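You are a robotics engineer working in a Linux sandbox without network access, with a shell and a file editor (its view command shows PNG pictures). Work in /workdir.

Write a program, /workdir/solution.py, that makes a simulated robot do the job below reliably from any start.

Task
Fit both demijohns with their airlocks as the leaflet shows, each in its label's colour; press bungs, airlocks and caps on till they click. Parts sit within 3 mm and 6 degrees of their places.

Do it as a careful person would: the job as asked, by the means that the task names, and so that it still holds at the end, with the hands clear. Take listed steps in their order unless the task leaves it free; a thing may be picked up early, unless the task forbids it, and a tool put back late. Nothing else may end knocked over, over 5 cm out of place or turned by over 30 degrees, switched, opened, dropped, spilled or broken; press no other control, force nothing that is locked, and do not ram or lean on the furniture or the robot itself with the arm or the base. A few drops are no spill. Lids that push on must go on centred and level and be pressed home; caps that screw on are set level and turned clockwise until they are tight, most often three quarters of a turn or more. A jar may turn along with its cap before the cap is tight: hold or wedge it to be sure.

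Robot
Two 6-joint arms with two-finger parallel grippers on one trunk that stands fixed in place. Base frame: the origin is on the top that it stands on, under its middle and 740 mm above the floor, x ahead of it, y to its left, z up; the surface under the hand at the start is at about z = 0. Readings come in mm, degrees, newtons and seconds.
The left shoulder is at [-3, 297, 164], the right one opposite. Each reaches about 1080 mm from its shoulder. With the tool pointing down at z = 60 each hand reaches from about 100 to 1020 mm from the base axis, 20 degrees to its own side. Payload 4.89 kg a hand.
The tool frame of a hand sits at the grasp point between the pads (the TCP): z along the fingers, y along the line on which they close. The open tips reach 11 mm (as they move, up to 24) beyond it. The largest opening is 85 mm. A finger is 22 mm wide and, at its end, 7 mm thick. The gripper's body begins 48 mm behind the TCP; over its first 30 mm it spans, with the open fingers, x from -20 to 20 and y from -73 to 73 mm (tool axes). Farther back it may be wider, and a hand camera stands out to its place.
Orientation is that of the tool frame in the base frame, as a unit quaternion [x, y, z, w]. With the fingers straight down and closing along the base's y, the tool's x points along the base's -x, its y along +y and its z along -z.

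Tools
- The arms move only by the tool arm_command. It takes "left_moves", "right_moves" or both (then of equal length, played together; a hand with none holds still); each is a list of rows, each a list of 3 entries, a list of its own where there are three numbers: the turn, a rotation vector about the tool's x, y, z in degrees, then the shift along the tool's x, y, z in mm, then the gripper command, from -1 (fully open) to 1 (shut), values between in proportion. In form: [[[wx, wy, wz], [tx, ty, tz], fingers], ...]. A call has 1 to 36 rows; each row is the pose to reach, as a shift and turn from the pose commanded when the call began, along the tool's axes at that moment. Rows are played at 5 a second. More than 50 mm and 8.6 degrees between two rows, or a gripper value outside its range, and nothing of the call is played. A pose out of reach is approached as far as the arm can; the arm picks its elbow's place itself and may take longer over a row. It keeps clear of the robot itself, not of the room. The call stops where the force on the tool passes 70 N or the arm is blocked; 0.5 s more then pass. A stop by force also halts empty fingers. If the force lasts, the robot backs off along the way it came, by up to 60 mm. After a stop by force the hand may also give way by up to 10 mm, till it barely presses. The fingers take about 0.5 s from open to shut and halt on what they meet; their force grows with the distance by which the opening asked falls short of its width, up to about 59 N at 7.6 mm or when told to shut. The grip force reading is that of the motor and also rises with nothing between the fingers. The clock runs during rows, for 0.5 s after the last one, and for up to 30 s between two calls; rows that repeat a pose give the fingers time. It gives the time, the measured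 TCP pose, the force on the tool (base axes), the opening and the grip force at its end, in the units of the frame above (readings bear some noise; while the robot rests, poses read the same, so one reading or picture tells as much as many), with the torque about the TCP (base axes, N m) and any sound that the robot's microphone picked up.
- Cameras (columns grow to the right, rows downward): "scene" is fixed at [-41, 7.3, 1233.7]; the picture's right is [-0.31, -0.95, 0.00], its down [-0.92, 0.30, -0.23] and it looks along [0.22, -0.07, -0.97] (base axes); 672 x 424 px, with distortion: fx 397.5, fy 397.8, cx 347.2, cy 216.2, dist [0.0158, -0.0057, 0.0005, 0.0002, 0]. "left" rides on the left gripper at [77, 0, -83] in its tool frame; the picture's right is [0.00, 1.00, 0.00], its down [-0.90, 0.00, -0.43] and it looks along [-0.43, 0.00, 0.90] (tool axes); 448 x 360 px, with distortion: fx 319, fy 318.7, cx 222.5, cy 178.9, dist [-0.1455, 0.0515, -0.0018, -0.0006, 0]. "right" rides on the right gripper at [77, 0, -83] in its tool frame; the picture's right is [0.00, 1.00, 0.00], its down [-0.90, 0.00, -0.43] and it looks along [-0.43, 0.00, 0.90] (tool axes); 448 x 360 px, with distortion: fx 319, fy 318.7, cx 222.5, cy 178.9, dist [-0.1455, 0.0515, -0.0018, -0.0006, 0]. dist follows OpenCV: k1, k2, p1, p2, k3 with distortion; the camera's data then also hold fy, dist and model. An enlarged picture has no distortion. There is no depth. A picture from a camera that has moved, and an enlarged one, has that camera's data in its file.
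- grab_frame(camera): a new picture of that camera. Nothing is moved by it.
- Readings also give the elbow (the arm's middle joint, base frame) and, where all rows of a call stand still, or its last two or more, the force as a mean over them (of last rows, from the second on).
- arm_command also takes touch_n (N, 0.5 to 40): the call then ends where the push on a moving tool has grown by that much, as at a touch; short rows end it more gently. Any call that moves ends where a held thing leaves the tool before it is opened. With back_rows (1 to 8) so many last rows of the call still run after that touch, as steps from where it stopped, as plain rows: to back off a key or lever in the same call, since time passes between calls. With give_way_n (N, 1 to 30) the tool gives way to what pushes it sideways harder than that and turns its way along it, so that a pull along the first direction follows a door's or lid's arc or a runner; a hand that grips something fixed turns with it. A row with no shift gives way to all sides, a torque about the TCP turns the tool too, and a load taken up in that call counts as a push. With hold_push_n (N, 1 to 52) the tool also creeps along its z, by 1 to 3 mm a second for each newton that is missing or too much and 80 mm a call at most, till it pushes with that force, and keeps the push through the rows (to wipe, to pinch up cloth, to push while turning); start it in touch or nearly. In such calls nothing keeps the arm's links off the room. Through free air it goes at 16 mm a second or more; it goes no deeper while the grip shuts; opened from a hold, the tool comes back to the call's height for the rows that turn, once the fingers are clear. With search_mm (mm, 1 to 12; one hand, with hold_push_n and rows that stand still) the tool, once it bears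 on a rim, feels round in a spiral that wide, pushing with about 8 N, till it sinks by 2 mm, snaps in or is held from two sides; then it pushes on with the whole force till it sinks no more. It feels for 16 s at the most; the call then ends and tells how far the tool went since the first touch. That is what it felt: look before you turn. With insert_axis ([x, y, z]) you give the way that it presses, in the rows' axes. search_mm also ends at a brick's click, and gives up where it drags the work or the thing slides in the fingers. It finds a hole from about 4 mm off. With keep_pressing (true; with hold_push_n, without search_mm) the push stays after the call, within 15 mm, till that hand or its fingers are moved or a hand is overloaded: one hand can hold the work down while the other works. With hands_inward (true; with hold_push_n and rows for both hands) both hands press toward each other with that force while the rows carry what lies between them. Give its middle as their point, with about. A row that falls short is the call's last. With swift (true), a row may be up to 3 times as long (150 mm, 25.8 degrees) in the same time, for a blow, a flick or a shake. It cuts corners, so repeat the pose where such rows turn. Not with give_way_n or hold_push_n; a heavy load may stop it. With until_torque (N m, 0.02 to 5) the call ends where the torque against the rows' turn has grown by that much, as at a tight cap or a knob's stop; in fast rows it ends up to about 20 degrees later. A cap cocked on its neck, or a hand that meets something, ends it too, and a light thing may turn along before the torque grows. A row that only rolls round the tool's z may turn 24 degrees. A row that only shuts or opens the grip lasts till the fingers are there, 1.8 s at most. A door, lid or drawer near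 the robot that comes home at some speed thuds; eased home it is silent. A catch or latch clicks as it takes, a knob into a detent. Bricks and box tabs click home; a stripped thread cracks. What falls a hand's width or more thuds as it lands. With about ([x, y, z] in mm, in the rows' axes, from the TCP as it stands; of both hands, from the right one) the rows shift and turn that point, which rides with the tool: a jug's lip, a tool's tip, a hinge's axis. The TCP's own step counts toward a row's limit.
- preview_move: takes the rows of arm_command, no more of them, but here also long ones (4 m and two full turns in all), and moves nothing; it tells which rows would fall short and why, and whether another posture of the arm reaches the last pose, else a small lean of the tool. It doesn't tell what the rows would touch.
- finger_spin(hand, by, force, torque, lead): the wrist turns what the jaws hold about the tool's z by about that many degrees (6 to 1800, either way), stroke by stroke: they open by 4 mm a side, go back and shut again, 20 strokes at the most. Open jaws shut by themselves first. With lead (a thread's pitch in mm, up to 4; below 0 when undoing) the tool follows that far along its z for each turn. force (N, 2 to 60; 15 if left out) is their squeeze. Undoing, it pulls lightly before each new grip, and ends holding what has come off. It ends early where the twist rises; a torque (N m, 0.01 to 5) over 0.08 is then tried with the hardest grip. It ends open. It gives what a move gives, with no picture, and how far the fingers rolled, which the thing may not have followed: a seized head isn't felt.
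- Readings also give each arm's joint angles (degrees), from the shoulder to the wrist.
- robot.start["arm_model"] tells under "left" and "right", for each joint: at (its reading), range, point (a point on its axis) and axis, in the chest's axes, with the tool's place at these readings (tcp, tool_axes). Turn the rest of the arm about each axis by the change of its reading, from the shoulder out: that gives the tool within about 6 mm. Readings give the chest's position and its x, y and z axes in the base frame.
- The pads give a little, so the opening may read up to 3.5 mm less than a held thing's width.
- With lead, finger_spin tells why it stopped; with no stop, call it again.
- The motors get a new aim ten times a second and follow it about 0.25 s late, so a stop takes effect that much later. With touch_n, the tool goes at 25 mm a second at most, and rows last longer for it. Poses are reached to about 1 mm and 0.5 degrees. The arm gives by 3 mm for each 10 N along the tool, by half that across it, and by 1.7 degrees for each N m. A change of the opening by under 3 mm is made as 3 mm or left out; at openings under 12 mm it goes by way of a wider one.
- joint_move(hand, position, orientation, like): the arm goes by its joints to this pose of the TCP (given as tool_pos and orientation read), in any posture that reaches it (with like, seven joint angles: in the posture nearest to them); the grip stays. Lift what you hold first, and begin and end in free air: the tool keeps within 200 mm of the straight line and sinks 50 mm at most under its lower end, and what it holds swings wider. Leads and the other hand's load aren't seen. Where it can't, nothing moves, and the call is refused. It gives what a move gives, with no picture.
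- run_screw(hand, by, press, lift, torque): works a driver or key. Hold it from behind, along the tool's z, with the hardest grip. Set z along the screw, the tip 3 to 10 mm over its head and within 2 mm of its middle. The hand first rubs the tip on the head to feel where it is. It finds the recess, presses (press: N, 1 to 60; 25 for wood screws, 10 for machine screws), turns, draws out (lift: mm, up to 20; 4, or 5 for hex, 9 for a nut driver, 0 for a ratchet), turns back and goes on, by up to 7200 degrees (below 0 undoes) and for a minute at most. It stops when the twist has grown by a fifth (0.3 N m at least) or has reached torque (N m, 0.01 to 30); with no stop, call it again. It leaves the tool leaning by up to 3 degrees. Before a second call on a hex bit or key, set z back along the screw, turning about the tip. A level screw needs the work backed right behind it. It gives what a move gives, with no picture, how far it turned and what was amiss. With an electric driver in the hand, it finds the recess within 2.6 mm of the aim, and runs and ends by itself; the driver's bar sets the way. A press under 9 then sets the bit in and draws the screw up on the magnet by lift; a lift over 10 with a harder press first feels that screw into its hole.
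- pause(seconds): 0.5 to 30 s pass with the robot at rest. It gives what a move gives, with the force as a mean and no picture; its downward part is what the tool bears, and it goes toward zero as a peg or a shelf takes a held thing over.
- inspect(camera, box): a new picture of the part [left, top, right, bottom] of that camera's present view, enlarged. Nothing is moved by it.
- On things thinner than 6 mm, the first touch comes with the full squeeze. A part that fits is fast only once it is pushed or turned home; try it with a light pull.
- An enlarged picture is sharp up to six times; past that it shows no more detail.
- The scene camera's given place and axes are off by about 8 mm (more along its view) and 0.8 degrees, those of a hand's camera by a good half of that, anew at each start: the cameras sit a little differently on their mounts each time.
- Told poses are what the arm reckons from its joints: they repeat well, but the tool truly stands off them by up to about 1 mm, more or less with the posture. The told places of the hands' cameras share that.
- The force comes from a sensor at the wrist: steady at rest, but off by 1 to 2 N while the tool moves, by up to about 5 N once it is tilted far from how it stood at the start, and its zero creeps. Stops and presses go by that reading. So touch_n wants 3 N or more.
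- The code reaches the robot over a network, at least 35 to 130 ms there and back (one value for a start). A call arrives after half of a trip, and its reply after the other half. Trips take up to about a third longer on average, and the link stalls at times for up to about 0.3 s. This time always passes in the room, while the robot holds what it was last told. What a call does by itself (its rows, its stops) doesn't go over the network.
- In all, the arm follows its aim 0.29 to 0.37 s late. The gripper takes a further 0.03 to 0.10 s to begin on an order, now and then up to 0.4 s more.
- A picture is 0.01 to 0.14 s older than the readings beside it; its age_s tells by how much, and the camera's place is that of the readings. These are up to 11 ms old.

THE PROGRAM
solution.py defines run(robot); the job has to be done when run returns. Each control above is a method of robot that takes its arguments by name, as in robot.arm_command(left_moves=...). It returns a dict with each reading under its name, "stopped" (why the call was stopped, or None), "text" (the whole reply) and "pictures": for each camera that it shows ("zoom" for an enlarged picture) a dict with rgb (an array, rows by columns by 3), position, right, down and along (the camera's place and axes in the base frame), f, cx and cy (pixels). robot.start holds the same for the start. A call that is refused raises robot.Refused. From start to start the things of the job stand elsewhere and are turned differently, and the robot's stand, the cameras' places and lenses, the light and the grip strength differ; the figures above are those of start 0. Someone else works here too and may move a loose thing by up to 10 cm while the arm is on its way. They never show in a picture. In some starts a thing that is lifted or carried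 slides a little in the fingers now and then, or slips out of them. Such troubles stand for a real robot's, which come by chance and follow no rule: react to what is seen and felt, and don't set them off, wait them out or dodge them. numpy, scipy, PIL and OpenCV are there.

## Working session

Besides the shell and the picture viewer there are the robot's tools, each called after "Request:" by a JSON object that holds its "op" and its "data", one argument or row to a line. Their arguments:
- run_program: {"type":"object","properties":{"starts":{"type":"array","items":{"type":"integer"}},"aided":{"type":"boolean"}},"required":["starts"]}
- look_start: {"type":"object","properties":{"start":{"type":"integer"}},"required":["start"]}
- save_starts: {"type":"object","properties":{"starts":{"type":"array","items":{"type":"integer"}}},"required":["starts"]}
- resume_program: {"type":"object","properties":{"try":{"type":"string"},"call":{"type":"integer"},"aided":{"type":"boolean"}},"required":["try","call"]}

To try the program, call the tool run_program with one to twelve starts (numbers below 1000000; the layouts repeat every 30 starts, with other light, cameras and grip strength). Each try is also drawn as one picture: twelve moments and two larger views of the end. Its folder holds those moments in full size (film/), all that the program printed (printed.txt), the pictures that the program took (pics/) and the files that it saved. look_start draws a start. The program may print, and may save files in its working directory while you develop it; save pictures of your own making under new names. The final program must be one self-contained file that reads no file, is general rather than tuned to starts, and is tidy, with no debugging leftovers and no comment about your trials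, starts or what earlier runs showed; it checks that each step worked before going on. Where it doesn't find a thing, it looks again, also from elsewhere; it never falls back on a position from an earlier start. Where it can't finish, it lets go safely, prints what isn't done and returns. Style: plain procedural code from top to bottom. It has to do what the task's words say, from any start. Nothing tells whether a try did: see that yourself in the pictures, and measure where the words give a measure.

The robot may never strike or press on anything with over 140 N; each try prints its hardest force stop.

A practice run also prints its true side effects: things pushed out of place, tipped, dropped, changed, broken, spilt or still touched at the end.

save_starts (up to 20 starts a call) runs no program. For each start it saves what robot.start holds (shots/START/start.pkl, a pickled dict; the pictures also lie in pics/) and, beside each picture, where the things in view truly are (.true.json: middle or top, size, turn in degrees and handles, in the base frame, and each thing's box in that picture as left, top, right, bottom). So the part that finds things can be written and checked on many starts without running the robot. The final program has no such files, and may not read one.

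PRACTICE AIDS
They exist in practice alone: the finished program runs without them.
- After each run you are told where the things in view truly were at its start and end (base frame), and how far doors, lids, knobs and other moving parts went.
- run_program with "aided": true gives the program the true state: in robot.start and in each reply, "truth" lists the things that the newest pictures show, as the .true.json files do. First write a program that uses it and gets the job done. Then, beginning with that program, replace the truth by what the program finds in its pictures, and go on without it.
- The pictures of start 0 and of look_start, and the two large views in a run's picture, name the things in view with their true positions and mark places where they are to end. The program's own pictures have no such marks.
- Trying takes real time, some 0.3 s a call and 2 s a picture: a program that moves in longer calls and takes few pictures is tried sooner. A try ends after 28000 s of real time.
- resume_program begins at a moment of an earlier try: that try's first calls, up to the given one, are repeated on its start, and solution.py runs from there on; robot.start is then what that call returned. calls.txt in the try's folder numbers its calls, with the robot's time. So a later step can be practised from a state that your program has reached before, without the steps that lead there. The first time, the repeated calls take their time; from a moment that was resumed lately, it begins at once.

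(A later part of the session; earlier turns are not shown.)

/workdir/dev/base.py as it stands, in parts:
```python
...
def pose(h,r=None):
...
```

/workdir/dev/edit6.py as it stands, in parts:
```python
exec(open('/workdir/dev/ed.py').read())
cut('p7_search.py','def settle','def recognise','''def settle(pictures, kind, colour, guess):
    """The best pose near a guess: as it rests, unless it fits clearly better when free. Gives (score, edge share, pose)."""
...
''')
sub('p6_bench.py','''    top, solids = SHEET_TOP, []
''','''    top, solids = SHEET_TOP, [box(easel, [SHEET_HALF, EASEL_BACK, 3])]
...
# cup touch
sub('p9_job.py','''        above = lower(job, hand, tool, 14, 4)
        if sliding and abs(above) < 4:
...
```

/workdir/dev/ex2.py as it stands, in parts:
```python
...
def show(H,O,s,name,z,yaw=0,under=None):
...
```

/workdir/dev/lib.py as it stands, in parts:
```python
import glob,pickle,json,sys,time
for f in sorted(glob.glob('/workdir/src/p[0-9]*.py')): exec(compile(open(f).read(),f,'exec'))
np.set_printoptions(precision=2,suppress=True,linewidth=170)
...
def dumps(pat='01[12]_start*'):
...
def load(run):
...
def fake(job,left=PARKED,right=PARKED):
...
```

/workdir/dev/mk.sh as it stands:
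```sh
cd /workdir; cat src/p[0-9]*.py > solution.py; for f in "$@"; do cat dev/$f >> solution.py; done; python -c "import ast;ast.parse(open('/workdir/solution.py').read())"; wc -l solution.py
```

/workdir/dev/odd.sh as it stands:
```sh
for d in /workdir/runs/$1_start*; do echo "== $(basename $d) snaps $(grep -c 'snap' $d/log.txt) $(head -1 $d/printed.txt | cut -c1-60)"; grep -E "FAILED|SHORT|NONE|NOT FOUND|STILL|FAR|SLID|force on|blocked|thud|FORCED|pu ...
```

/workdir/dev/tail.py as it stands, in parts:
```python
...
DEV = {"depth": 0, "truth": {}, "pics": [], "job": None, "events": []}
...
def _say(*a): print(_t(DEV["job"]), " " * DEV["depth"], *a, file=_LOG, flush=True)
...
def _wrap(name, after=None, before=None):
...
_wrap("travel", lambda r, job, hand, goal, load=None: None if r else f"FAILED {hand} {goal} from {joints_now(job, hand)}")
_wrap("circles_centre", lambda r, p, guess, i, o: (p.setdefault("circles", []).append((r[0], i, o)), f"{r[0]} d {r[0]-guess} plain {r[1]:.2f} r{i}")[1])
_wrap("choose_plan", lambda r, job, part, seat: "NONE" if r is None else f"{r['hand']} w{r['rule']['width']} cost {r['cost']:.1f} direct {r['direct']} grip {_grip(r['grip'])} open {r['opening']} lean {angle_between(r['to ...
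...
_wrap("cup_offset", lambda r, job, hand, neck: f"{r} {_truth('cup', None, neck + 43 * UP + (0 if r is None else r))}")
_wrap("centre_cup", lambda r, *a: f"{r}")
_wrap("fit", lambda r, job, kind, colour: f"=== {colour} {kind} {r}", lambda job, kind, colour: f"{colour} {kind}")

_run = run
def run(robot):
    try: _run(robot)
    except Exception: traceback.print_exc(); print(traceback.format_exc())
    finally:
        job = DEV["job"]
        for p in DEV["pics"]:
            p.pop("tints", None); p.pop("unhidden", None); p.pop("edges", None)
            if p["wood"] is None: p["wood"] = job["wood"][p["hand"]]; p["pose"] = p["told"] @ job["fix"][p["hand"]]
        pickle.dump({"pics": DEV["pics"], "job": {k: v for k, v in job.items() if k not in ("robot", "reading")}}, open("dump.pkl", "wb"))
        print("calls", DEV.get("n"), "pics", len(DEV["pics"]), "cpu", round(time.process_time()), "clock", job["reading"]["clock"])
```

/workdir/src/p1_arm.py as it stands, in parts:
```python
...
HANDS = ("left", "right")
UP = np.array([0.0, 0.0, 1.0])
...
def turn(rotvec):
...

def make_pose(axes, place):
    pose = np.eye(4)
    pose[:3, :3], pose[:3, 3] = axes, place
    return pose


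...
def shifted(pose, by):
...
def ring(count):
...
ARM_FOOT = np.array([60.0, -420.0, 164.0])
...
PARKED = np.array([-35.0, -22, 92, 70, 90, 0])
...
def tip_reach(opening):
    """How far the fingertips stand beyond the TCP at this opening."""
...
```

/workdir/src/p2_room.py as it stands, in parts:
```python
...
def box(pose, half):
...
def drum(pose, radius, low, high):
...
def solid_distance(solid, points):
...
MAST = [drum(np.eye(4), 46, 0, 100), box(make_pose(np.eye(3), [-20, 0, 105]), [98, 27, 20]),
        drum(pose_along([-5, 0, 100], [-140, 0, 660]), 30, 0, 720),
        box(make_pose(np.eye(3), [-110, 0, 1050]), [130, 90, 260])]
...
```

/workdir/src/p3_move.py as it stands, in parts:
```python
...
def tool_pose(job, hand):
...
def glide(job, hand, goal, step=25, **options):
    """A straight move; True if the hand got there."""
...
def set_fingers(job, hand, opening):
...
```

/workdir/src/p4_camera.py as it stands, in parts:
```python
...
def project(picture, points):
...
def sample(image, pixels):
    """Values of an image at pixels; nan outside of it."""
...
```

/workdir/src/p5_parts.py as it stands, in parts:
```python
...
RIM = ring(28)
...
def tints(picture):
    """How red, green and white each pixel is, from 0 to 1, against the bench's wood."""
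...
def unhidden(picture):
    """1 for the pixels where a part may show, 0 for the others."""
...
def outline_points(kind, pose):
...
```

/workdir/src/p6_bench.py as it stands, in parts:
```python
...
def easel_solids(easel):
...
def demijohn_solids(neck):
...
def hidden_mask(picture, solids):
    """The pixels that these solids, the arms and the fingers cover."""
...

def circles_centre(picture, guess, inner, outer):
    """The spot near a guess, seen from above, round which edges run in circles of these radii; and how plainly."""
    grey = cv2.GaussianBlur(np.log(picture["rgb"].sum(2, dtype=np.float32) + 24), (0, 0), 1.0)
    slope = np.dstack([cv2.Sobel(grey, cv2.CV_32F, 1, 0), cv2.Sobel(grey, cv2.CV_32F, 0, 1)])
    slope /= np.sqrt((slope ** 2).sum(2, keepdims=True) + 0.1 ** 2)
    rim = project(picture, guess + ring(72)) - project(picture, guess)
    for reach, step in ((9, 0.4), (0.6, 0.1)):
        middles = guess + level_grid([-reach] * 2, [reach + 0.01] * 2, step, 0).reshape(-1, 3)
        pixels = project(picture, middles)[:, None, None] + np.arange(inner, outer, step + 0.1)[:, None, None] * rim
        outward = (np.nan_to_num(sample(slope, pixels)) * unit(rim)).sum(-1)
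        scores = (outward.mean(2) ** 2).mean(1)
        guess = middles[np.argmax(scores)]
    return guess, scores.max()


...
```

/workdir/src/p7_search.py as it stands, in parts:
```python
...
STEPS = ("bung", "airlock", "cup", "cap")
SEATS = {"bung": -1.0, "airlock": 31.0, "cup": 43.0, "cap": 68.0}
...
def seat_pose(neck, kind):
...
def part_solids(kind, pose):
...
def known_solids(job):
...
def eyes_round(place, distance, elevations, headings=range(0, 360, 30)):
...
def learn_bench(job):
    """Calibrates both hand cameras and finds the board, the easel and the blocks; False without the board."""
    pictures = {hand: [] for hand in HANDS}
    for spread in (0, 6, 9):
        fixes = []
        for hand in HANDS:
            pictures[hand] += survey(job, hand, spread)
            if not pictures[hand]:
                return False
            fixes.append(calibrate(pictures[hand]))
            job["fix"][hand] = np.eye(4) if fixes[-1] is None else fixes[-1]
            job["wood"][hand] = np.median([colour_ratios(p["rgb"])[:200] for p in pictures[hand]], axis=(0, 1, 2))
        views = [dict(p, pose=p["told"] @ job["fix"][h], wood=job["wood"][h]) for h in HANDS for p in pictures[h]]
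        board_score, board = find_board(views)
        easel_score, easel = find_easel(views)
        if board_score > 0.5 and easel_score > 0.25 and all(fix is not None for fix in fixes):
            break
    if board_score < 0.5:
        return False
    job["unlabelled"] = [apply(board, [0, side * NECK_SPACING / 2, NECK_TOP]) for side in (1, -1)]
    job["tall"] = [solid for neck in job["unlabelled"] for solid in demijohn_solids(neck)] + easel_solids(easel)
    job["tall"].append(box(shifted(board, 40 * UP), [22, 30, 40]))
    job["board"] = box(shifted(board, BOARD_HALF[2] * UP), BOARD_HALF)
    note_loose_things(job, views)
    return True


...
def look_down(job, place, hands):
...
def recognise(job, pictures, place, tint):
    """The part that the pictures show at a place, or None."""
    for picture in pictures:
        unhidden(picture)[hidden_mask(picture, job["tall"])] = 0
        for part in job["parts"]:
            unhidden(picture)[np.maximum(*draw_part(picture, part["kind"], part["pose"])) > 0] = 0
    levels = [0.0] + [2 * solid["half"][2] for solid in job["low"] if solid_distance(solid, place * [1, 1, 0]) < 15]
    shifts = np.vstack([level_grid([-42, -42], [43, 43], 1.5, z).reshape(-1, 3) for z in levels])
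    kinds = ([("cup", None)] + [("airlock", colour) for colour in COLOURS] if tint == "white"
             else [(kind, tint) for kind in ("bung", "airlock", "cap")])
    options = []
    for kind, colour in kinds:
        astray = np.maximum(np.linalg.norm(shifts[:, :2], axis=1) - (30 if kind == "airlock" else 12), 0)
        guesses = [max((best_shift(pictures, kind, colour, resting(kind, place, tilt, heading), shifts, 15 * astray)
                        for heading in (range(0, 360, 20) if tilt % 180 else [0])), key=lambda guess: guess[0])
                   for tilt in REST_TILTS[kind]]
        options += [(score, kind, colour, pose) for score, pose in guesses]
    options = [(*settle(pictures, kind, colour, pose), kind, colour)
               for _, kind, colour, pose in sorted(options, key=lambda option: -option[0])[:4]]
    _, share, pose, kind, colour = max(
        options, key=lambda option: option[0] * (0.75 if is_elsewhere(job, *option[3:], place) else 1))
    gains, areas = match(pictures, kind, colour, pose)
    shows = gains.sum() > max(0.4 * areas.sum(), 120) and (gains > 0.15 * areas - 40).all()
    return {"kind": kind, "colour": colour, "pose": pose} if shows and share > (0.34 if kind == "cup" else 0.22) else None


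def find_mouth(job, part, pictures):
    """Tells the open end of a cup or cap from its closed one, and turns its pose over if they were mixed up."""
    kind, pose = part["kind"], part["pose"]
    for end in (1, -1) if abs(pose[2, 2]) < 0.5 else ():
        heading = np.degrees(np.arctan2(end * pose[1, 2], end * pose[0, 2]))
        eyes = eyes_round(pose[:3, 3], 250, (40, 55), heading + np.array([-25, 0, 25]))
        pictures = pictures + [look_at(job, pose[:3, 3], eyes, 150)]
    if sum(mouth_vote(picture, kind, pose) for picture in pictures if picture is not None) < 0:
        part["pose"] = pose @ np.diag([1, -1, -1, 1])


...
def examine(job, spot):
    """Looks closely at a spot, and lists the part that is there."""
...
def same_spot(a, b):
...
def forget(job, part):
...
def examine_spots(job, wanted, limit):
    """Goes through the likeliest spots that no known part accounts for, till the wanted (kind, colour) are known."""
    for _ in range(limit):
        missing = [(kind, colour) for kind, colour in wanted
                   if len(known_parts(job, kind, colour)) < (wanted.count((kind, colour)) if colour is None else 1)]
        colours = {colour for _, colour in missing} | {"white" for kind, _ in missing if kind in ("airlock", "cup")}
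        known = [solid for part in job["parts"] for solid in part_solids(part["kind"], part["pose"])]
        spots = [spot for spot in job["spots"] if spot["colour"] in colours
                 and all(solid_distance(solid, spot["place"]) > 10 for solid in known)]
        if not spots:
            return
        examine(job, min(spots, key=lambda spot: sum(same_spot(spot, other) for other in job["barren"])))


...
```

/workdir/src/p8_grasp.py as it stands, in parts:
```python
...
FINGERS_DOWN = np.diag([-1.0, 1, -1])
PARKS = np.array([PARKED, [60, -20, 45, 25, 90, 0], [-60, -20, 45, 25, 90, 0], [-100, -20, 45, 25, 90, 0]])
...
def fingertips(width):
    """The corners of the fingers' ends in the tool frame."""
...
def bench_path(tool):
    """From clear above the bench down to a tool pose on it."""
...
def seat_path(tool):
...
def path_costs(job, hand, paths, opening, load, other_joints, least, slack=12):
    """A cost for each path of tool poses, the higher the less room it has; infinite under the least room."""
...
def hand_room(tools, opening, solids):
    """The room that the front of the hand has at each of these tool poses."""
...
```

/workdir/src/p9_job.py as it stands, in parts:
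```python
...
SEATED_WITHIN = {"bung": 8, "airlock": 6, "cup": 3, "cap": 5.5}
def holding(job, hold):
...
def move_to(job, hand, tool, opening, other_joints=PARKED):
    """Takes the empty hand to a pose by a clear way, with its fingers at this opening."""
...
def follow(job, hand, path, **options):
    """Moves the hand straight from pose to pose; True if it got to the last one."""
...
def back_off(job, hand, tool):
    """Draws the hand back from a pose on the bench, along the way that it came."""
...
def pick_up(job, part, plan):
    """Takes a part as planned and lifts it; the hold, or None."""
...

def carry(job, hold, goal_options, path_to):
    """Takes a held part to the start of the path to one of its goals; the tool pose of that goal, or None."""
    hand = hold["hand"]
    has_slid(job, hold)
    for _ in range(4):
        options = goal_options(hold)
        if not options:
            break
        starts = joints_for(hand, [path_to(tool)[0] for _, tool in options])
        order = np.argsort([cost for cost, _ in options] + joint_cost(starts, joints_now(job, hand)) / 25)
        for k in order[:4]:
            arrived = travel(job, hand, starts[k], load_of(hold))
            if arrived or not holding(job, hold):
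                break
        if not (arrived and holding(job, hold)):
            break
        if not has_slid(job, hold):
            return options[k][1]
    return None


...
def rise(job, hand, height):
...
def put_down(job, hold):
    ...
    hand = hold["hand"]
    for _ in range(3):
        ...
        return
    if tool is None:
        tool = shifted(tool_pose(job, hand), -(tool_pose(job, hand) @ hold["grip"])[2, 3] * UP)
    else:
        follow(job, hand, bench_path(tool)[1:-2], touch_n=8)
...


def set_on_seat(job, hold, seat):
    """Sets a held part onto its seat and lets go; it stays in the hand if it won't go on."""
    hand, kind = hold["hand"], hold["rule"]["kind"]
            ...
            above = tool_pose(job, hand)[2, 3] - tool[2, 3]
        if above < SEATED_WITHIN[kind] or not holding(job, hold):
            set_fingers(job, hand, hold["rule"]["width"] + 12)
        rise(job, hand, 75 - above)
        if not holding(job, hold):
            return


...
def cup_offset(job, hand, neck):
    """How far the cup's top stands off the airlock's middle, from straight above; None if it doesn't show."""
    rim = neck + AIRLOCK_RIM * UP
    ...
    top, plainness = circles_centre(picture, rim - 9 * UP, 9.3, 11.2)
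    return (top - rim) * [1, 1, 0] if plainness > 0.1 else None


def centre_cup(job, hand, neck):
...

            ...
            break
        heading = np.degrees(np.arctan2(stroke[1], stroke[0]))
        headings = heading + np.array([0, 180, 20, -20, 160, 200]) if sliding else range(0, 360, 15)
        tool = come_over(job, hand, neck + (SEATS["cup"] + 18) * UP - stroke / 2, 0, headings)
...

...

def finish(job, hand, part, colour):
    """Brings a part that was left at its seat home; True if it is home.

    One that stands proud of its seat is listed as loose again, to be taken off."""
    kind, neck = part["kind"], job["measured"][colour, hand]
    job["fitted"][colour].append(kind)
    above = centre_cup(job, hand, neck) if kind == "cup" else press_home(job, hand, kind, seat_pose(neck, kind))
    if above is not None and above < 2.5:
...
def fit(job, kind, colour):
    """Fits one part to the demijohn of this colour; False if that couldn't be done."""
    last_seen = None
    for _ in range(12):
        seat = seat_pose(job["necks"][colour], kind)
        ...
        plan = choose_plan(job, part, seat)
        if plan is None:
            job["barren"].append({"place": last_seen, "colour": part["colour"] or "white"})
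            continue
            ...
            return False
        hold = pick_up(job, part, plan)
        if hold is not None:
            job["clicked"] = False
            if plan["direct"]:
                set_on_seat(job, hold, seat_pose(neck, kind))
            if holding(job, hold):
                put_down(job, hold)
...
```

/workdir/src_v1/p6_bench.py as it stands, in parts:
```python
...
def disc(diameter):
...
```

View /workdir/pics/a.png

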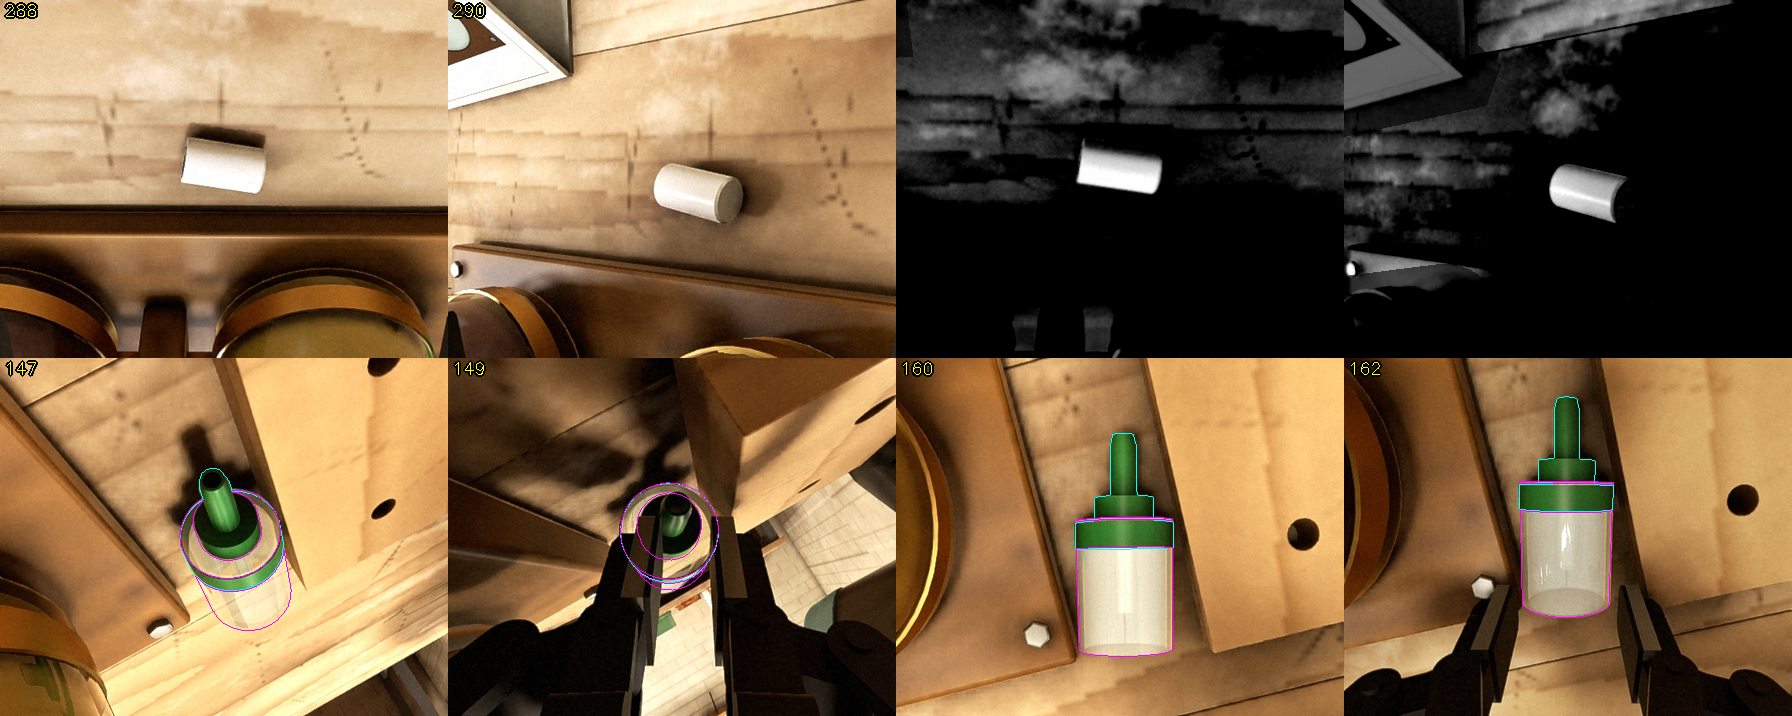

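```bash
cd /workdir; cat > /tmp/e.py <<'E'
def sub(f,a,b):
    f='/workdir/src/'+f; s=open(f).read(); assert s.count(a)==1,(s.count(a),a); open(f,'w').write(s.replace(a,b))
# recognition
sub('p7_search.py','''    job["tall"] = [solid for neck in job["unlabelled"] for solid in demijohn_solids(neck)] + easel_solids(easel)
    job["tall"].append(box(shifted(board, 40 * UP), [22, 30, 40]))
''','''    job["glass"] = [solid for neck in job["unlabelled"] for solid in demijohn_solids(neck)]
    job["tall"] = job["glass"] + easel_solids(easel) + [box(shifted(board, 40 * UP), [22, 30, 40])]
''')
sub('p7_search.py','''        unhidden(picture)[hidden_mask(picture, job["tall"])] = 0
''','''        plain = np.uint8(tint != "white") * (tints(picture)[tint] > 0.9)
        in_front = cv2.dilate(cv2.morphologyEx(plain, cv2.MORPH_OPEN, disc(21)), disc(9)) > 0
        unhidden(picture)[hidden_mask(picture, job["glass"]) | hidden_mask(picture, job["tall"]) & ~in_front] = 0
''')
sub('p7_search.py','''    shows = gains.sum() > max(0.4 * areas.sum(), 120) and (gains > 0.15 * areas - 40).all()
''','''    need = 0.15 if share > 0.5 else 0.4
    shows = gains.sum() > max(need * areas.sum(), 120) and (gains > (need - 0.25) * areas - 40).all()
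''')
sub('p7_search.py','''        examine(job, min(spots, key=lambda spot: sum(same_spot(spot, other) for other in job["barren"])))
''','''        in_vain = np.array([sum(same_spot(spot, other) for other in job["barren"]) for spot in spots])
        examine(job, spots[np.argmin(np.arange(len(spots)) + 20 * in_vain)])
''')
sub('p6_bench.py','def circles_centre(picture, guess, inner, outer):','def circles_centre(picture, guess, inner, outer, within=9):')
sub('p6_bench.py','for reach, step in ((9, 0.4), (0.6, 0.1)):','for reach, step in ((within, 0.4), (0.6, 0.1)):')
# the push
open('/workdir/src/p8_grasp.py','a').write('''

# ---------------------------------------------------------------- making room for a grip

HEMMED_IN = 50
ARM_FEET = [drum(make_pose(np.eye(3), ARM_FOOT * [1, side, 0]), 74, 0, ARM_FOOT[2]) for side in (1, -1)]
PUSH_AXES = np.array([turn(lean) @ turn([0, 0, roll]) @ FINGERS_DOWN
                      for lean in [0 * UP, *20 * ring(8), *40 * ring(8)] for roll in range(0, 360, 90)])


def push_strokes(job, part):
    """Strokes along the bench that bring a part into more room, the best first: (cost, start, stroke)."""
    centre, axis, outline = part["pose"][:3, 3], part["pose"][:3, 2], outline_points(part["kind"], part["pose"])
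    solids, lengths, strokes = known_solids(job) + MAST + ARM_FEET, np.arange(0, 151, 10), []
    for way in ring(24):
        moved = outline + 3 * UP + lengths[:, None, None] * way
        gaps = np.min([solid_distance(solid, moved).min(1) for solid in solids], 0)
        rolling = abs(np.cross(way, axis)[2])
        astray = np.linalg.norm(centre + lengths[:, None] * way - [350, 0, 0], axis=1)
        costs = 0.12 * lengths + 0.05 * astray + 15 * rolling - np.minimum(gaps, 50)
        costs[(np.minimum.accumulate(gaps) < min(gaps[0], 0) - 3) | (gaps < gaps[0] + 12)] = np.inf
        start = centre - (((centre - outline) @ way).max() + 20) * way
        start[2] = max(outline[:, 2].min(), 0) + 4
        if np.isfinite(costs.min()):
            strokes.append((costs.min(), start, (lengths[np.argmin(costs)] + 12) * way))
    return sorted(strokes, key=lambda stroke: stroke[0])


def plan_push(job, part):
    """How the shut fingertips best push a part into more room: (hand, other_joints, tool pose, stroke), or None."""
    best, limit = None, np.inf
    for park, (cost, start, stroke), hand in itertools.product(PARKS, push_strokes(job, part), HANDS):
        cost += 8 * (park[0] != PARKED[0])
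        if cost < limit:
            tools = np.array([make_pose(axes, start - axes @ [0, 0, tip_reach(0)])
                              for axes in turn([0, 0, heading_of(stroke)]) @ PUSH_AXES])
            tools[:, 2, 3] += start[2] - (tools[:, 2, :3] @ fingertips(0).T + tools[:, 2, 3:]).min(1)
            tools = tools[hand_room(tools, 0, part_solids(part["kind"], part["pose"])) > 2]
            paths = [bench_path(tool) + [shifted(tool, share * stroke) for share in (0.25, 0.5, 0.75)]
                     + bench_path(shifted(tool, stroke))[::-1] for tool in tools]
            costs = cost + path_costs(job, hand, paths, 0, None, park, 1) + 30 * (1 + tools[:, 2, 2])
            if costs.min(initial=np.inf) < limit:
                best, limit = (hand, park, tools[np.argmin(costs)], stroke), costs.min()
    return best
''')
sub('p1_arm.py','''def make_pose(axes, place):''','''def heading_of(v):
    return np.degrees(np.arctan2(v[1], v[0]))


def make_pose(axes, place):''')
sub('p7_search.py','heading = np.degrees(np.arctan2(end * pose[1, 2], end * pose[0, 2]))\n        eyes = eyes_round(pose[:3, 3], 250, (40, 55), heading + np.array([-25, 0, 25]))','eyes = eyes_round(pose[:3, 3], 250, (40, 55), heading_of(end * pose[:3, 2]) + np.array([-25, 0, 25]))')
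sub('p9_job.py','''        heading = np.degrees(np.arctan2(stroke[1], stroke[0]))
        headings = heading + np.array''','''        headings = heading_of(stroke) + np.array''')
sub('p9_job.py','''def carry(job, hold, goal_options, path_to):''','''def push_clear(job, part):
    """Slides a part that is hemmed in along the bench with the shut fingertips; about where it then is, or None."""
    plan = plan_push(job, part)
    if plan is None:
        return None
    hand, other_joints, tool, stroke = plan
    job["parts"].append(part)
    over = move_to(job, hand, bench_path(tool)[0], 0, other_joints)
    forget(job, part)
    if not over:
        return None
    end = tool
    if follow(job, hand, bench_path(tool)[1:], touch_n=6):
        glide(job, hand, shifted(tool, stroke), step=5, touch_n=8)
        end = tool_pose(job, hand)
    back_off(job, hand, end)
    return part["pose"][:3, 3] + end[:3, 3] - tool[:3, 3]


def carry(job, hold, goal_options, path_to):''')
# seat checks
sub('p9_job.py','''    """Sets a held part onto its seat and lets go; it stays in the hand if it won't go on."""''','''    """Sets a held part onto its seat and lets go; True if it was felt to go on, else it stays in the hand."""''')
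sub('p9_job.py','''        if tool is None:
            return
        glide(job, hand, seat_path(tool)[0])''','''        if tool is None:
            break
        glide(job, hand, seat_path(tool)[0])''')
sub('p9_job.py','''        if above < SEATED_WITHIN[kind] or not holding(job, hold):
            set_fingers(job, hand, hold["rule"]["width"] + 12)
        rise(job, hand, 75 - above)
        if not holding(job, hold):
            return
''','''        seated = above < SEATED_WITHIN[kind] and holding(job, hold)
        if seated or not holding(job, hold):
            set_fingers(job, hand, hold["rule"]["width"] + 12)
        rise(job, hand, 75 - above)
        if not holding(job, hold):
            return seated
    return False
''')
sub('p9_job.py','''    """How far the cup's top stands off the airlock's middle, from straight above; None if it doesn't show."""''','''    """How far the cup's top stands off the airlock's middle, from straight above.

    None if it doesn't show, or if the dark mouth of the tube that it has to cover does."""''')
sub('p9_job.py','''    return (top - rim) * [1, 1, 0] if plainness > 0.1 else None
''','''    middle = project(picture, rim - 12 * UP + np.vstack([RIM * radius for radius in (0.5, 1.2, 2, 3, 4, 5)]))
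    dark, light = np.percentile(sample(cv2.GaussianBlur(picture["rgb"].mean(2), (0, 0), 1.5) + 8, middle), [15, 85])
    return (top - rim) * [1, 1, 0] if plainness > 0.1 and dark > 0.7 * light else None


def cap_offset(job, hand, neck):
    """How far a cap on the airlock stands off its middle, from straight above; None if it doesn't show."""
    guess = neck + (SEATS["cap"] + 9) * UP
    picture = look_down(job, guess, [hand])
    if picture is None:
        return None
    top, plainness = circles_centre(picture, guess, 19.8, 22.3, within=16)
    return top - guess if plainness > 0.1 else None
''')
sub('p9_job.py','''def finish(job, hand, part, colour):
    """Brings a part that was left at its seat home; True if it is home.

    One that stands proud of its seat is listed as loose again, to be taken off."""
    kind, neck = part["kind"], job["measured"][colour, hand]
    job["fitted"][colour].append(kind)
''','''def finish(job, hand, part, colour, seated):
    """Brings a part that was left at its seat home; True if it is home.

    One that stands proud of its seat or beside it is listed as loose again, to be taken off."""
    kind, neck = part["kind"], job["measured"][colour, hand]
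    if kind == "cap" and not seated:
        offset = cap_offset(job, hand, neck)
        if offset is None:
            return False
        if np.linalg.norm(offset) > 3:
            job["parts"].append(dict(part, pose=shifted(seat_pose(neck, kind), offset + 5 * UP)))
            return False
    job["fitted"][colour].append(kind)
''')
sub('p9_job.py','''    last_seen = None
    for _ in range(12):''','''    last_seen, pushes = None, 0
    for _ in range(14):''')
sub('p9_job.py','''        if plan is None:
            job["barren"]''','''        if (plan is None or plan["cost"] > HEMMED_IN) and last_seen[2] < 60 and pushes < 3:
            pushes += 1
            pushed_to = push_clear(job, part)
            if pushed_to is not None:
                last_seen = pushed_to
                continue
        if plan is None:
            job["barren"]''')
sub('p9_job.py','''        hold = pick_up(job, part, plan)
        if hold is not None:
            job["clicked"] = False
            if plan["direct"]:
                set_on_seat(job, hold, seat_pose(neck, kind))
''','''        hold, seated = pick_up(job, part, plan), False
        if hold is not None:
            job["clicked"] = False
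            seated = plan["direct"] and set_on_seat(job, hold, seat_pose(neck, kind))
''')
sub('p9_job.py','finish(job, hand, part, colour):\n            return True','finish(job, hand, part, colour, seated):\n            return True')
s=open('/workdir/dev/tail.py').read()
s=s.replace('lambda r, p, guess, i, o: (p.setdefault','lambda r, p, guess, i, o, **k: (p.setdefault')
s=s.replace('_wrap("centre_cup"','''_wrap("cap_offset", lambda r, *a: f"CAPLOOK {r}")
_wrap("plan_push", lambda r, *a: "NONE" if r is None else f"PUSH {r[0]} park {r[1][0]} at {r[2][:3,3]} z {r[2][:3,2]} stroke {r[3]}")
_wrap("push_clear", lambda r, *a: f"PUSHED {r}")
_wrap("centre_cup"''')
s=s.replace('''        job = DEV["job"]
        for p in DEV["pics"]:''','''        job = DEV["job"]
        _verdict(robot, job)
        for p in DEV["pics"]:''')
s=s.replace('_run = run\n','''def _verdict(robot, job):
    truth = robot.grab_frame(camera="scene").get("truth")
    if truth is None or not job["necks"]: return
    out = []
    for colour, neck in job["necks"].items():
        for kind in STEPS:
            name = {"cup": "bubble cup", "cap": f"{colour} airlock cap"}.get(kind, f"{colour} {kind}")
            true_neck = np.array([round((neck[0] - 20) / 50) * 50 + 20, round((neck[1] - 5) / 10) * 10 + 5, 198])
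            ts = [(np.linalg.norm(np.array(t["centre"]) - true_neck - SEATS[kind] * UP), t["tilt"]) for t in truth if t["name"] == name]
            if not ts: out.append(f"{colour} {kind} unseen")
            elif min(ts)[0] > 2.9 or min(ts)[1] > 5: out.append(f"{colour} {kind} OFF {min(ts)[0]:.1f} tilt {min(ts)[1]}")
    _say("VERDICT", out or "all within")

_run = run
''')
open('/workdir/dev/tail.py','w').write(s)
s=open('/workdir/dev/odd.sh').read()
s=s.replace('| cut -c1-60)"','| cut -c1-60) $(grep -o \'VERDICT.*\' $d/log.txt)"').replace('FAILED|SHORT','PUSH|CAPLOOK|FAILED|SHORT')
open('/workdir/dev/odd.sh','w').write(s)
E
cp -r src src_v2; python /tmp/e.py && cat > dev/x7.py <<'E'
exec(open('/workdir/dev/lib.py').read())
for run,n in (('036_start114',158),('036_start100',216)):
    d=load(run); p=d['by'][n]; kind,colour,pose=p['fit']
    job=fake(dict(d['job'])); job['parts']=[]; job['failed']=[]
    job['fitted']={'red':['bung','airlock'],'green':['bung']}
    part=dict(kind=kind,colour=colour,pose=pose)
    t=time.time(); st=push_strokes(job,part)
    for s in st[:5]: print('  ',round(s[0],1),s[1],s[2])
    r=plan_push(job,part); print(run,pose[:3,3],r and (r[0],r[1][0],r[2][:3,3],r[2][:3,2],r[2][:3,1],r[3]),time.time()-t)
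# recognition: all earlier NONE verdicts again
for name,d in dumps('03[456]_start*'):
    job=fake(dict(d['job'])); job['glass']=job['tall'][:10]
    for p in d['pics']:
        if 'rec' in p and p['rec']['found'] is None:
            job['parts']=p['rec']['parts']; job['low']=p['rec']['low']; job['fitted']={'red':[],'green':[]}
            r=recognise(job,[d['by'][n] for n in p['rec']['ns']],p['rec']['place'],p['rec']['tint'])
            if r: print(name,p['n'],r['kind'],r['colour'],r['pose'][:3,3],[(t['name'],t['centre']) for t in p['truth'] if np.linalg.norm(np.array(t['centre'])-r['pose'][:3,3])<25])
E
python dev/x7.py
```

```text
   -22.5 [ 341.07 -182.35    4.  ] [-137.16   36.75    0.  ]
   -16.2 [ 342.77 -167.07    4.  ] [-152.    0.    0.]
036_start114 [ 284.03 -167.07   18.2 ] ('right', np.float64(-35.0), array([ 348.63, -172.93,   31.13]), array([-0.24,  0.24, -0.94]), array([-0.97, -0.03,  0.24]), array([-152.,    0.,    0.])) 3.0561161041259766
   -18.0 [ 28.94 325.28   4.  ] [102.   0.   0.]
   -16.9 [ 33.08 340.     4.  ] [ 79.21 -21.22   0.  ]
   -15.1 [ 30.82 309.97   4.  ] [127.5   34.16   0.  ]
   -14.9 [ 42.84 351.35   4.  ] [ 62.35 -36.     0.  ]
   -13.2 [ 56.   357.27   4.  ] [ 43.84 -43.84   0.  ]
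036_start100 [ 87.98 325.28  18.2 ] None 12.246488809585571Traceback (most recent call last):
  File "/workdir/dev/x7.py", line 16, in <module>
    r=recognise(job,[d['by'][n] for n in p['rec']['ns']],p['rec']['place'],p['rec']['tint'])
                     ~^^^^^^
KeyError: 'by'
```

```bash
cd /workdir; python - <<'E'
s=open('/workdir/dev/x7.py').read()
s=s[:s.index("for run,n in")]+s[s.index("# recognition"):]
s=s.replace("    job=fake(dict(d['job'])); job['glass']","    d['by']={p['n']:p for p in d['pics']}; job=fake(dict(d['job'])); job['glass']")
open('/workdir/dev/x8.py','w').write(s)
E
python dev/x8.py; sh dev/mk.sh tail.py stress.py
```

```text
036_start98 288 cup None [ 432.06 -101.87   10.5 ] [('bubble cup', [433.0, -102.0, 11.0])]
2034 solution.py
```

Request:
{"op": "run_program", "data": {
  "starts": [114,54,144,146,94,96,98,99,101,102],
  "aided": true
}}

```text
start 114: the program ran to its end; ended at 1161 s after 425 calls; force stops 0; side effects: none; picture: runs/037_start114/film.png
truly, at the start (base frame, mm): bubble cup middle [308.0, 449.0, 18.0], turned 38.0 degrees; red bung middle [474.0, 302.0, 15.0], turned 163.0 degrees; red airlock middle [165.0, -307.0, 18.0], turned -20.0 degrees; red airlock cap middle [404.0, -428.0, 6.0], turned -18.0 degrees; green bung middle [233.0, 395.0, 15.0], turned 92.0 degrees; green airlock middle [285.0, -171.0, 18.0], turned 175.0 degrees; green airlock cap middle [138.0, -13.0, 6.0], turned 144.0 degrees; airlock leaflet middle [643.0, 404.0, 133.0], turned -86.0 degrees; bung block middle [310.0, 290.0, 10.0], turned -90.0 degrees
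truly, at the end (base frame, mm): bubble cup middle [177.0, -62.0, 11.0], turned 144.0 degrees; bubble cup middle [320.0, 115.0, 241.0], turned -32.0 degrees; red bung middle [320.0, 115.0, 197.0], turned 127.0 degrees; red airlock middle [320.0, 115.0, 229.0], turned -127.0 degrees; red airlock cap middle [320.0, 115.0, 266.0], turned 54.0 degrees; green bung middle [320.0, -55.0, 197.0], turned 135.0 degrees; green airlock middle [320.0, -55.0, 229.0], turned -161.0 degrees; green airlock cap middle [138.0, -13.0, 6.0], turned 144.0 degrees; airlock leaflet middle [643.0, 404.0, 133.0], turned -86.0 degrees
Not done: cup on the green demijohn, cap on the green demijohn
calls 424 pics 159 cpu 152 clock 1160.3

start 54: the program ran to its end; ended at 1050 s after 388 calls; force stops 0; side effects: none; picture: runs/037_start54/film.png
truly, at the start (base frame, mm): bubble cup middle [215.0, 160.0, 18.0], turned -64.0 degrees; bubble cup middle [308.0, 449.0, 18.0], turned 38.0 degrees; red bung middle [474.0, 302.0, 15.0], turned 163.0 degrees; red airlock cap middle [404.0, -428.0, 6.0], turned -18.0 degrees; green bung middle [233.0, 395.0, 15.0], turned 92.0 degrees; green airlock middle [285.0, -171.0, 18.0], turned 175.0 degrees; airlock block middle [310.0, -230.0, 14.0], turned -90.0 degrees; bung block middle [310.0, 290.0, 10.0], turned -90.0 degrees; airlock leaflet middle [643.0, 404.0, 133.0], turned -86.0 degrees
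truly, at the end (base frame, mm): bubble cup middle [320.0, -55.0, 241.0], turned -6.0 degrees; bubble cup middle [320.0, 115.0, 241.0], turned -30.0 degrees; red bung middle [320.0, 115.0, 197.0], turned 133.0 degrees; red airlock middle [320.0, 115.0, 229.0], turned -126.0 degrees; red airlock cap middle [320.0, 115.0, 266.0], turned 136.0 degrees; green bung middle [320.0, -55.0, 197.0], turned 138.0 degrees; green airlock middle [320.0, -55.0, 229.0], turned -164.0 degrees; green airlock cap middle [320.0, -55.0, 266.0], turned -87.0 degrees; airlock leaflet middle [643.0, 404.0, 133.0], turned -86.0 degrees
Both demijohns are fitted.
calls 387 pics 129 cpu 151 clock 1049.9

start 144: the program ran to its end; ended at 1433 s after 525 calls; force stops 0; side effects: none; picture: runs/037_start144/film.png
truly, at the start (base frame, mm): bubble cup middle [215.0, 160.0, 18.0], turned -64.0 degrees; bubble cup middle [308.0, 449.0, 18.0], turned 38.0 degrees; red bung middle [474.0, 302.0, 15.0], turned 163.0 degrees; red airlock middle [165.0, -307.0, 18.0], turned -20.0 degrees; red airlock cap middle [404.0, -428.0, 6.0], turned -18.0 degrees; green bung middle [233.0, 395.0, 15.0], turned 92.0 degrees; green airlock middle [285.0, -171.0, 18.0], turned 175.0 degrees
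truly, at the end (base frame, mm): bubble cup middle [320.0, 116.0, 241.0], turned -59.0 degrees; bubble cup middle [546.0, 285.0, 11.0], turned 7.0 degrees; red bung middle [320.0, 115.0, 197.0], turned 164.0 degrees; red airlock middle [320.0, 115.0, 229.0], turned -151.0 degrees; red airlock cap middle [320.0, 115.0, 266.0], turned 34.0 degrees; green bung middle [320.0, -55.0, 197.0], turned 0.0 degrees; green airlock middle [320.0, -55.0, 229.0], turned -141.0 degrees; green airlock cap middle [138.0, -13.0, 6.0], turned 144.0 degrees
Not done: cup on the green demijohn, cap on the green demijohn
calls 524 pics 205 cpu 213 clock 1432.3

start 146: the program did not end by itself; ended at 723 s after 303 calls; force stops 0; side effects: sr green bung on the floor; picture: runs/037_start146/film.png
truly, at the start (base frame, mm): bubble cup middle [313.0, 360.0, 18.0], turned -34.0 degrees; bubble cup middle [421.0, 165.0, 18.0], turned -28.0 degrees; red bung middle [422.0, 476.0, 15.0], turned 63.0 degrees; red airlock middle [493.0, -74.0, 18.0], turned 152.0 degrees; red airlock cap middle [113.0, -221.0, 6.0], turned -66.0 degrees; green bung middle [423.0, 251.0, 15.0], turned -114.0 degrees; green airlock middle [114.0, 10.0, 18.0], turned -113.0 degrees; green airlock cap middle [162.0, -357.0, 6.0], turned -125.0 degrees; airlock leaflet middle [625.0, 417.0, 133.0], turned -105.0 degrees; bung block middle [310.0, 290.0, 10.0], turned -90.0 degrees
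truly, at the end (base frame, mm): bubble cup middle [313.0, 360.0, 18.0], turned -34.0 degrees; bubble cup middle [421.0, 165.0, 18.0], turned -28.0 degrees; red bung middle [320.0, 115.0, 197.0], turned -118.0 degrees; red airlock middle [472.0, -113.0, 18.0], turned -118.0 degrees; red airlock cap middle [113.0, -221.0, 6.0], turned -66.0 degrees; green airlock middle [114.0, 10.0, 18.0], turned -113.0 degrees; green airlock cap middle [162.0, -357.0, 6.0], turned -125.0 degrees; airlock block middle [310.0, -230.0, 14.0], turned -90.0 degrees; bung block middle [310.0, 290.0, 10.0], turned -90.0 degrees; airlock leaflet middle [627.0, 417.0, 133.0], turned -105.0 degrees

start 94: the program ran to its end; ended at 1003 s after 397 calls; force stops 0; side effects: none; picture: runs/037_start94/film.png
truly, at the start (base frame, mm): bubble cup middle [186.0, 213.0, 18.0], turned 138.0 degrees; bubble cup middle [453.0, 261.0, 18.0], turned -94.0 degrees; red bung middle [409.0, 430.0, 15.0], turned 78.0 degrees; red airlock middle [449.0, -174.0, 18.0], turned -19.0 degrees; red airlock cap middle [318.0, -323.0, 6.0], turned -140.0 degrees; green bung middle [272.0, 393.0, 15.0], turned -16.0 degrees; green airlock cap middle [196.0, -77.0, 6.0], turned 31.0 degrees; airlock leaflet middle [586.0, 306.0, 133.0], turned -91.0 degrees; bung block middle [310.0, 290.0, 10.0], turned -90.0 degrees; airlock block middle [310.0, -230.0, 14.0], turned -90.0 degrees
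truly, at the end (base frame, mm): bubble cup middle [321.0, -54.0, 241.0], turned -91.0 degrees; bubble cup middle [320.0, 116.0, 241.0], turned -125.0 degrees; red bung middle [320.0, 115.0, 197.0], turned 19.0 degrees; red airlock middle [320.0, 115.0, 229.0], turned -118.0 degrees; red airlock cap middle [320.0, 115.0, 266.0], turned -91.0 degrees; green bung middle [320.0, -55.0, 197.0], turned 16.0 degrees; green airlock middle [320.0, -55.0, 229.0], turned -123.0 degrees; green airlock cap middle [320.0, -55.0, 266.0], turned 138.0 degrees
Both demijohns are fitted.
calls 396 pics 133 cpu 123 clock 1002.5

start 96: the program ran to its end; ended at 682 s after 293 calls; force stops 0; side effects: none; picture: runs/037_start96/film.png
truly, at the start (base frame, mm): bubble cup middle [221.0, 90.0, 18.0], turned -120.0 degrees; bubble cup middle [284.0, 300.0, 18.0], turned -71.0 degrees; red bung middle [294.0, 368.0, 15.0], turned 158.0 degrees; red airlock middle [128.0, -67.0, 18.0], turned 24.0 degrees; red airlock cap middle [446.0, -394.0, 6.0], turned -40.0 degrees; green bung middle [118.0, 167.0, 15.0], turned -139.0 degrees; green airlock cap middle [295.0, -419.0, 6.0], turned -104.0 degrees; airlock leaflet middle [632.0, 348.0, 133.0], turned -73.0 degrees; airlock block middle [310.0, -330.0, 14.0], turned -90.0 degrees; bung block middle [310.0, 190.0, 10.0], turned -90.0 degrees
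truly, at the end (base frame, mm): bubble cup middle [320.0, 15.0, 241.0], turned -141.0 degrees; bubble cup middle [321.0, -154.0, 241.0], turned -167.0 degrees; red bung middle [320.0, 15.0, 197.0], turned 143.0 degrees; red airlock middle [320.0, 15.0, 229.0], turned -89.0 degrees; red airlock cap middle [320.0, 15.0, 266.0], turned 15.0 degrees; green bung middle [320.0, -155.0, 197.0], turned -154.0 degrees; green airlock middle [320.0, -155.0, 229.0], turned 47.0 degrees; green airlock cap middle [320.0, -155.0, 266.0], turned -113.0 degrees
Both demijohns are fitted.
calls 292 pics 90 cpu 84 clock 682.1

start 98: the program ran to its end; ended at 876 s after 355 calls; force stops 0; side effects: none; picture: runs/037_start98/film.png
truly, at the start (base frame, mm): bubble cup middle [271.0, 298.0, 18.0], turned 88.0 degrees; bubble cup middle [400.0, 261.0, 18.0], turned 97.0 degrees; red bung middle [115.0, 281.0, 15.0], turned -54.0 degrees; red airlock middle [156.0, -237.0, 18.0], turned -83.0 degrees; red airlock cap middle [443.0, -401.0, 6.0], turned 128.0 degrees; green bung middle [192.0, -108.0, 15.0], turned 83.0 degrees; green airlock middle [280.0, -261.0, 18.0], turned -174.0 degrees; airlock leaflet middle [578.0, 214.0, 133.0], turned -86.0 degrees; airlock block middle [310.0, -330.0, 14.0], turned -90.0 degrees; bung block middle [310.0, 190.0, 10.0], turned -90.0 degrees
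truly, at the end (base frame, mm): bubble cup middle [320.0, -155.0, 241.0], turned 152.0 degrees; red bung middle [320.0, 15.0, 197.0], turned 156.0 degrees; red airlock middle [320.0, 15.0, 229.0], turned 135.0 degrees; red airlock cap middle [320.0, 15.0, 266.0], turned 176.0 degrees; green bung middle [320.0, -155.0, 197.0], turned 85.0 degrees; green airlock middle [320.0, -155.0, 229.0], turned -32.0 degrees; green airlock cap middle [320.0, -155.0, 266.0], turned -10.0 degrees
Both demijohns are fitted.
calls 354 pics 112 cpu 114 clock 875.8

start 99: the program ran to its end; ended at 950 s after 382 calls; force stops 0; side effects: none; picture: runs/037_start99/film.png
truly, at the start (base frame, mm): bubble cup middle [243.0, 220.0, 18.0], turned 107.0 degrees; bubble cup middle [336.0, 480.0, 18.0], turned -161.0 degrees; red bung middle [143.0, 214.0, 15.0], turned 37.0 degrees; red airlock middle [291.0, -334.0, 18.0], turned -11.0 degrees; red airlock cap middle [490.0, -236.0, 6.0], turned 12.0 degrees; green bung middle [435.0, 352.0, 15.0], turned 59.0 degrees; green airlock middle [450.0, -176.0, 18.0], turned -178.0 degrees; airlock leaflet middle [615.0, 384.0, 133.0], turned -101.0 degrees; bung block middle [310.0, 290.0, 10.0], turned -90.0 degrees; airlock block middle [310.0, -230.0, 14.0], turned -90.0 degrees
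truly, at the end (base frame, mm): bubble cup middle [320.0, -56.0, 241.0], turned -120.0 degrees; bubble cup middle [321.0, 116.0, 241.0], turned 114.0 degrees; red bung middle [320.0, 115.0, 197.0], turned 64.0 degrees; red airlock middle [320.0, 115.0, 229.0], turned -119.0 degrees; red airlock cap middle [320.0, 115.0, 266.0], turned 21.0 degrees; green bung middle [320.0, -55.0, 197.0], turned -1.0 degrees; green airlock middle [320.0, -55.0, 229.0], turned -132.0 degrees; green airlock cap middle [320.0, -55.0, 266.0], turned -36.0 degrees; airlock leaflet middle [615.0, 384.0, 133.0], turned -101.0 degrees
Both demijohns are fitted.
calls 381 pics 125 cpu 131 clock 949.4

start 101: the program ran to its end; ended at 775 s after 316 calls; force stops 0; side effects: none; picture: runs/037_start101/film.png
truly, at the start (base frame, mm): bubble cup middle [209.0, 169.0, 18.0], turned 125.0 degrees; bubble cup middle [202.0, 278.0, 18.0], turned -149.0 degrees; red bung middle [186.0, 102.0, 15.0], turned 116.0 degrees; red airlock middle [193.0, -41.0, 18.0], turned 108.0 degrees; red airlock cap middle [144.0, -203.0, 6.0], turned -106.0 degrees; green bung middle [384.0, 339.0, 15.0], turned 131.0 degrees; green airlock middle [315.0, -507.0, 18.0], turned 38.0 degrees; green airlock cap middle [432.0, -197.0, 6.0], turned -150.0 degrees
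truly, at the end (base frame, mm): bubble cup middle [320.0, 15.0, 241.0], turned 122.0 degrees; bubble cup middle [320.0, -154.0, 241.0], turned 18.0 degrees; red bung middle [320.0, 15.0, 197.0], turned 104.0 degrees; red airlock middle [320.0, 15.0, 229.0], turned 59.0 degrees; red airlock cap middle [320.0, 15.0, 266.0], turned 166.0 degrees; green bung middle [320.0, -155.0, 197.0], turned 73.0 degrees; green airlock middle [320.0, -155.0, 229.0], turned -151.0 degrees; green airlock cap middle [320.0, -155.0, 266.0], turned -128.0 degrees; airlock leaflet middle [568.0, 378.0, 133.0], turned -92.0 degrees
Both demijohns are fitted.
calls 315 pics 99 cpu 115 clock 775.1

start 102: the program ran to its end; ended at 921 s after 368 calls; force stops 0; side effects: none; picture: runs/037_start102/film.png
truly, at the start (base frame, mm): bubble cup middle [167.0, 150.0, 18.0], turned 2.0 degrees; bubble cup middle [140.0, 215.0, 18.0], turned -16.0 degrees; red bung middle [315.0, 450.0, 15.0], turned -178.0 degrees; red airlock middle [357.0, -411.0, 18.0], turned -20.0 degrees; red airlock cap middle [565.0, -293.0, 6.0], turned -153.0 degrees; green bung middle [227.0, 197.0, 16.0], turned 149.0 degrees; green airlock middle [97.0, -265.0, 18.0], turned -72.0 degrees; green airlock cap middle [446.0, -245.0, 6.0], turned 151.0 degrees; airlock leaflet middle [521.0, 356.0, 133.0], turned -83.0 degrees; airlock block middle [310.0, -230.0, 14.0], turned -90.0 degrees; bung block middle [310.0, 290.0, 10.0], turned -90.0 degrees
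truly, at the end (base frame, mm): bubble cup middle [320.0, -55.0, 241.0], turned 118.0 degrees; bubble cup middle [320.0, 116.0, 241.0], turned 10.0 degrees; red bung middle [320.0, 115.0, 197.0], turned 111.0 degrees; red airlock middle [320.0, 115.0, 229.0], turned -117.0 degrees; red airlock cap middle [320.0, 115.0, 266.0], turned -104.0 degrees; green bung middle [320.0, -55.0, 197.0], turned 121.0 degrees; green airlock middle [320.0, -55.0, 229.0], turned 25.0 degrees; green airlock cap middle [320.0, -55.0, 266.0], turned -107.0 degrees; airlock leaflet middle [521.0, 356.0, 133.0], turned -83.0 degrees
Both demijohns are fitted.
calls 367 pics 123 cpu 124 clock 920.4
```

```bash
cd /workdir; ls -la runs/037_start146 | head; cat runs/037_start146/printed.txt | tail; tail -8 runs/037_start146/log.txt | sed -E 's/ +/ /g' | cut -c1-170; tail -4 runs/037_start146/calls.txt; for r in 036_start99 036_start102 037_start146 037_start144 036_start98 036_start94 036_start100; do echo $r zoom $(ls runs/$r/pics | grep -c zoom.png) all $(ls runs/$r/pics | grep -c png) rec $(grep -c recognise runs/$r/log.txt) surveys $(grep -c note_loose runs/$r/log.txt); done; free -m; cat /sys/fs/cgroup/memory.max /sys/fs/cgroup/memory.events 2>/dev/null; df -h /workdir /tmp; du -sh runs
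```

```text
total 1880
drwxr-xr-x   4 agent agent    4096 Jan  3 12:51 .
drwxr-xr-x 144 agent agent    4096 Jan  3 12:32 ..
-rw-r--r--   1 agent agent    6817 Jan  1  1970 calls.txt
drwxr-xr-x   2 agent agent    4096 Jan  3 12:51 film
-rw-r--r--   1 agent agent 1772850 Jan  1  1970 film.png
-rw-r--r--   1 agent agent    8563 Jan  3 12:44 log.txt
drwxr-xr-x   2 agent agent   12288 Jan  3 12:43 pics
-rw-r--r--   1 agent agent       0 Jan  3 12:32 printed.txt
-rw-r--r--   1 agent agent  102973 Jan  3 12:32 solution.py
[ 602.0] recognise NONE at [121.5 733.4 18. ] green (2 pics) #255 cpu 1.7
[ 648.6] note_loose_things spots 41 #276 cpu 1.3
[ 704.1] note_loose_things spots 53 #299 cpu 1.5
[ 704.1] search NOT FOUND #299 cpu 13.7
[ 704.1] fit === green bung False #299 cpu 27.7
[ 704.1] fit > red airlock
[ 704.1] choose_plan right w36 cost 14.2 direct True grip [27. 0. 8.] pitch -105.0 open 56 lean 15 park -35.0 #299 cpu 0.7
[ 715.4] still_there True [ 471.3 -113.2 17.4] tilt 91 hd 152 m 0.85/1418 err [-0.7 -0.2 -0.6] Ttilt 90 #302 cpu 1.8
300 710.9 s arm_command
301 715.4 s arm_command
302 716.0 s inspect
303 723.3 s arm_command
036_start99 zoom 51 all 104 rec 14 surveys 5
036_start102 zoom 56 all 99 rec 19 surveys 4
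037_start146 zoom 59 all 132 rec 14 surveys 7
037_start144 zoom 155 all 209 rec 39 surveys 5
036_start98 zoom 141 all 194 rec 34 surveys 5
036_start94 zoom 152 all 175 rec 18 surveys 2
036_start100 zoom 117 all 140 rec 24 surveys 2
               total        used        free      shared  buff/cache   available
Mem:            3987         394        3542          13         312        3593
Swap:              0           0           0
Filesystem      Size  Used Avail Use% Mounted on
/dev/vda        252G   11G   71G  14% /
/dev/vda        252G   11G   71G  14% /
8.9G	runs
```

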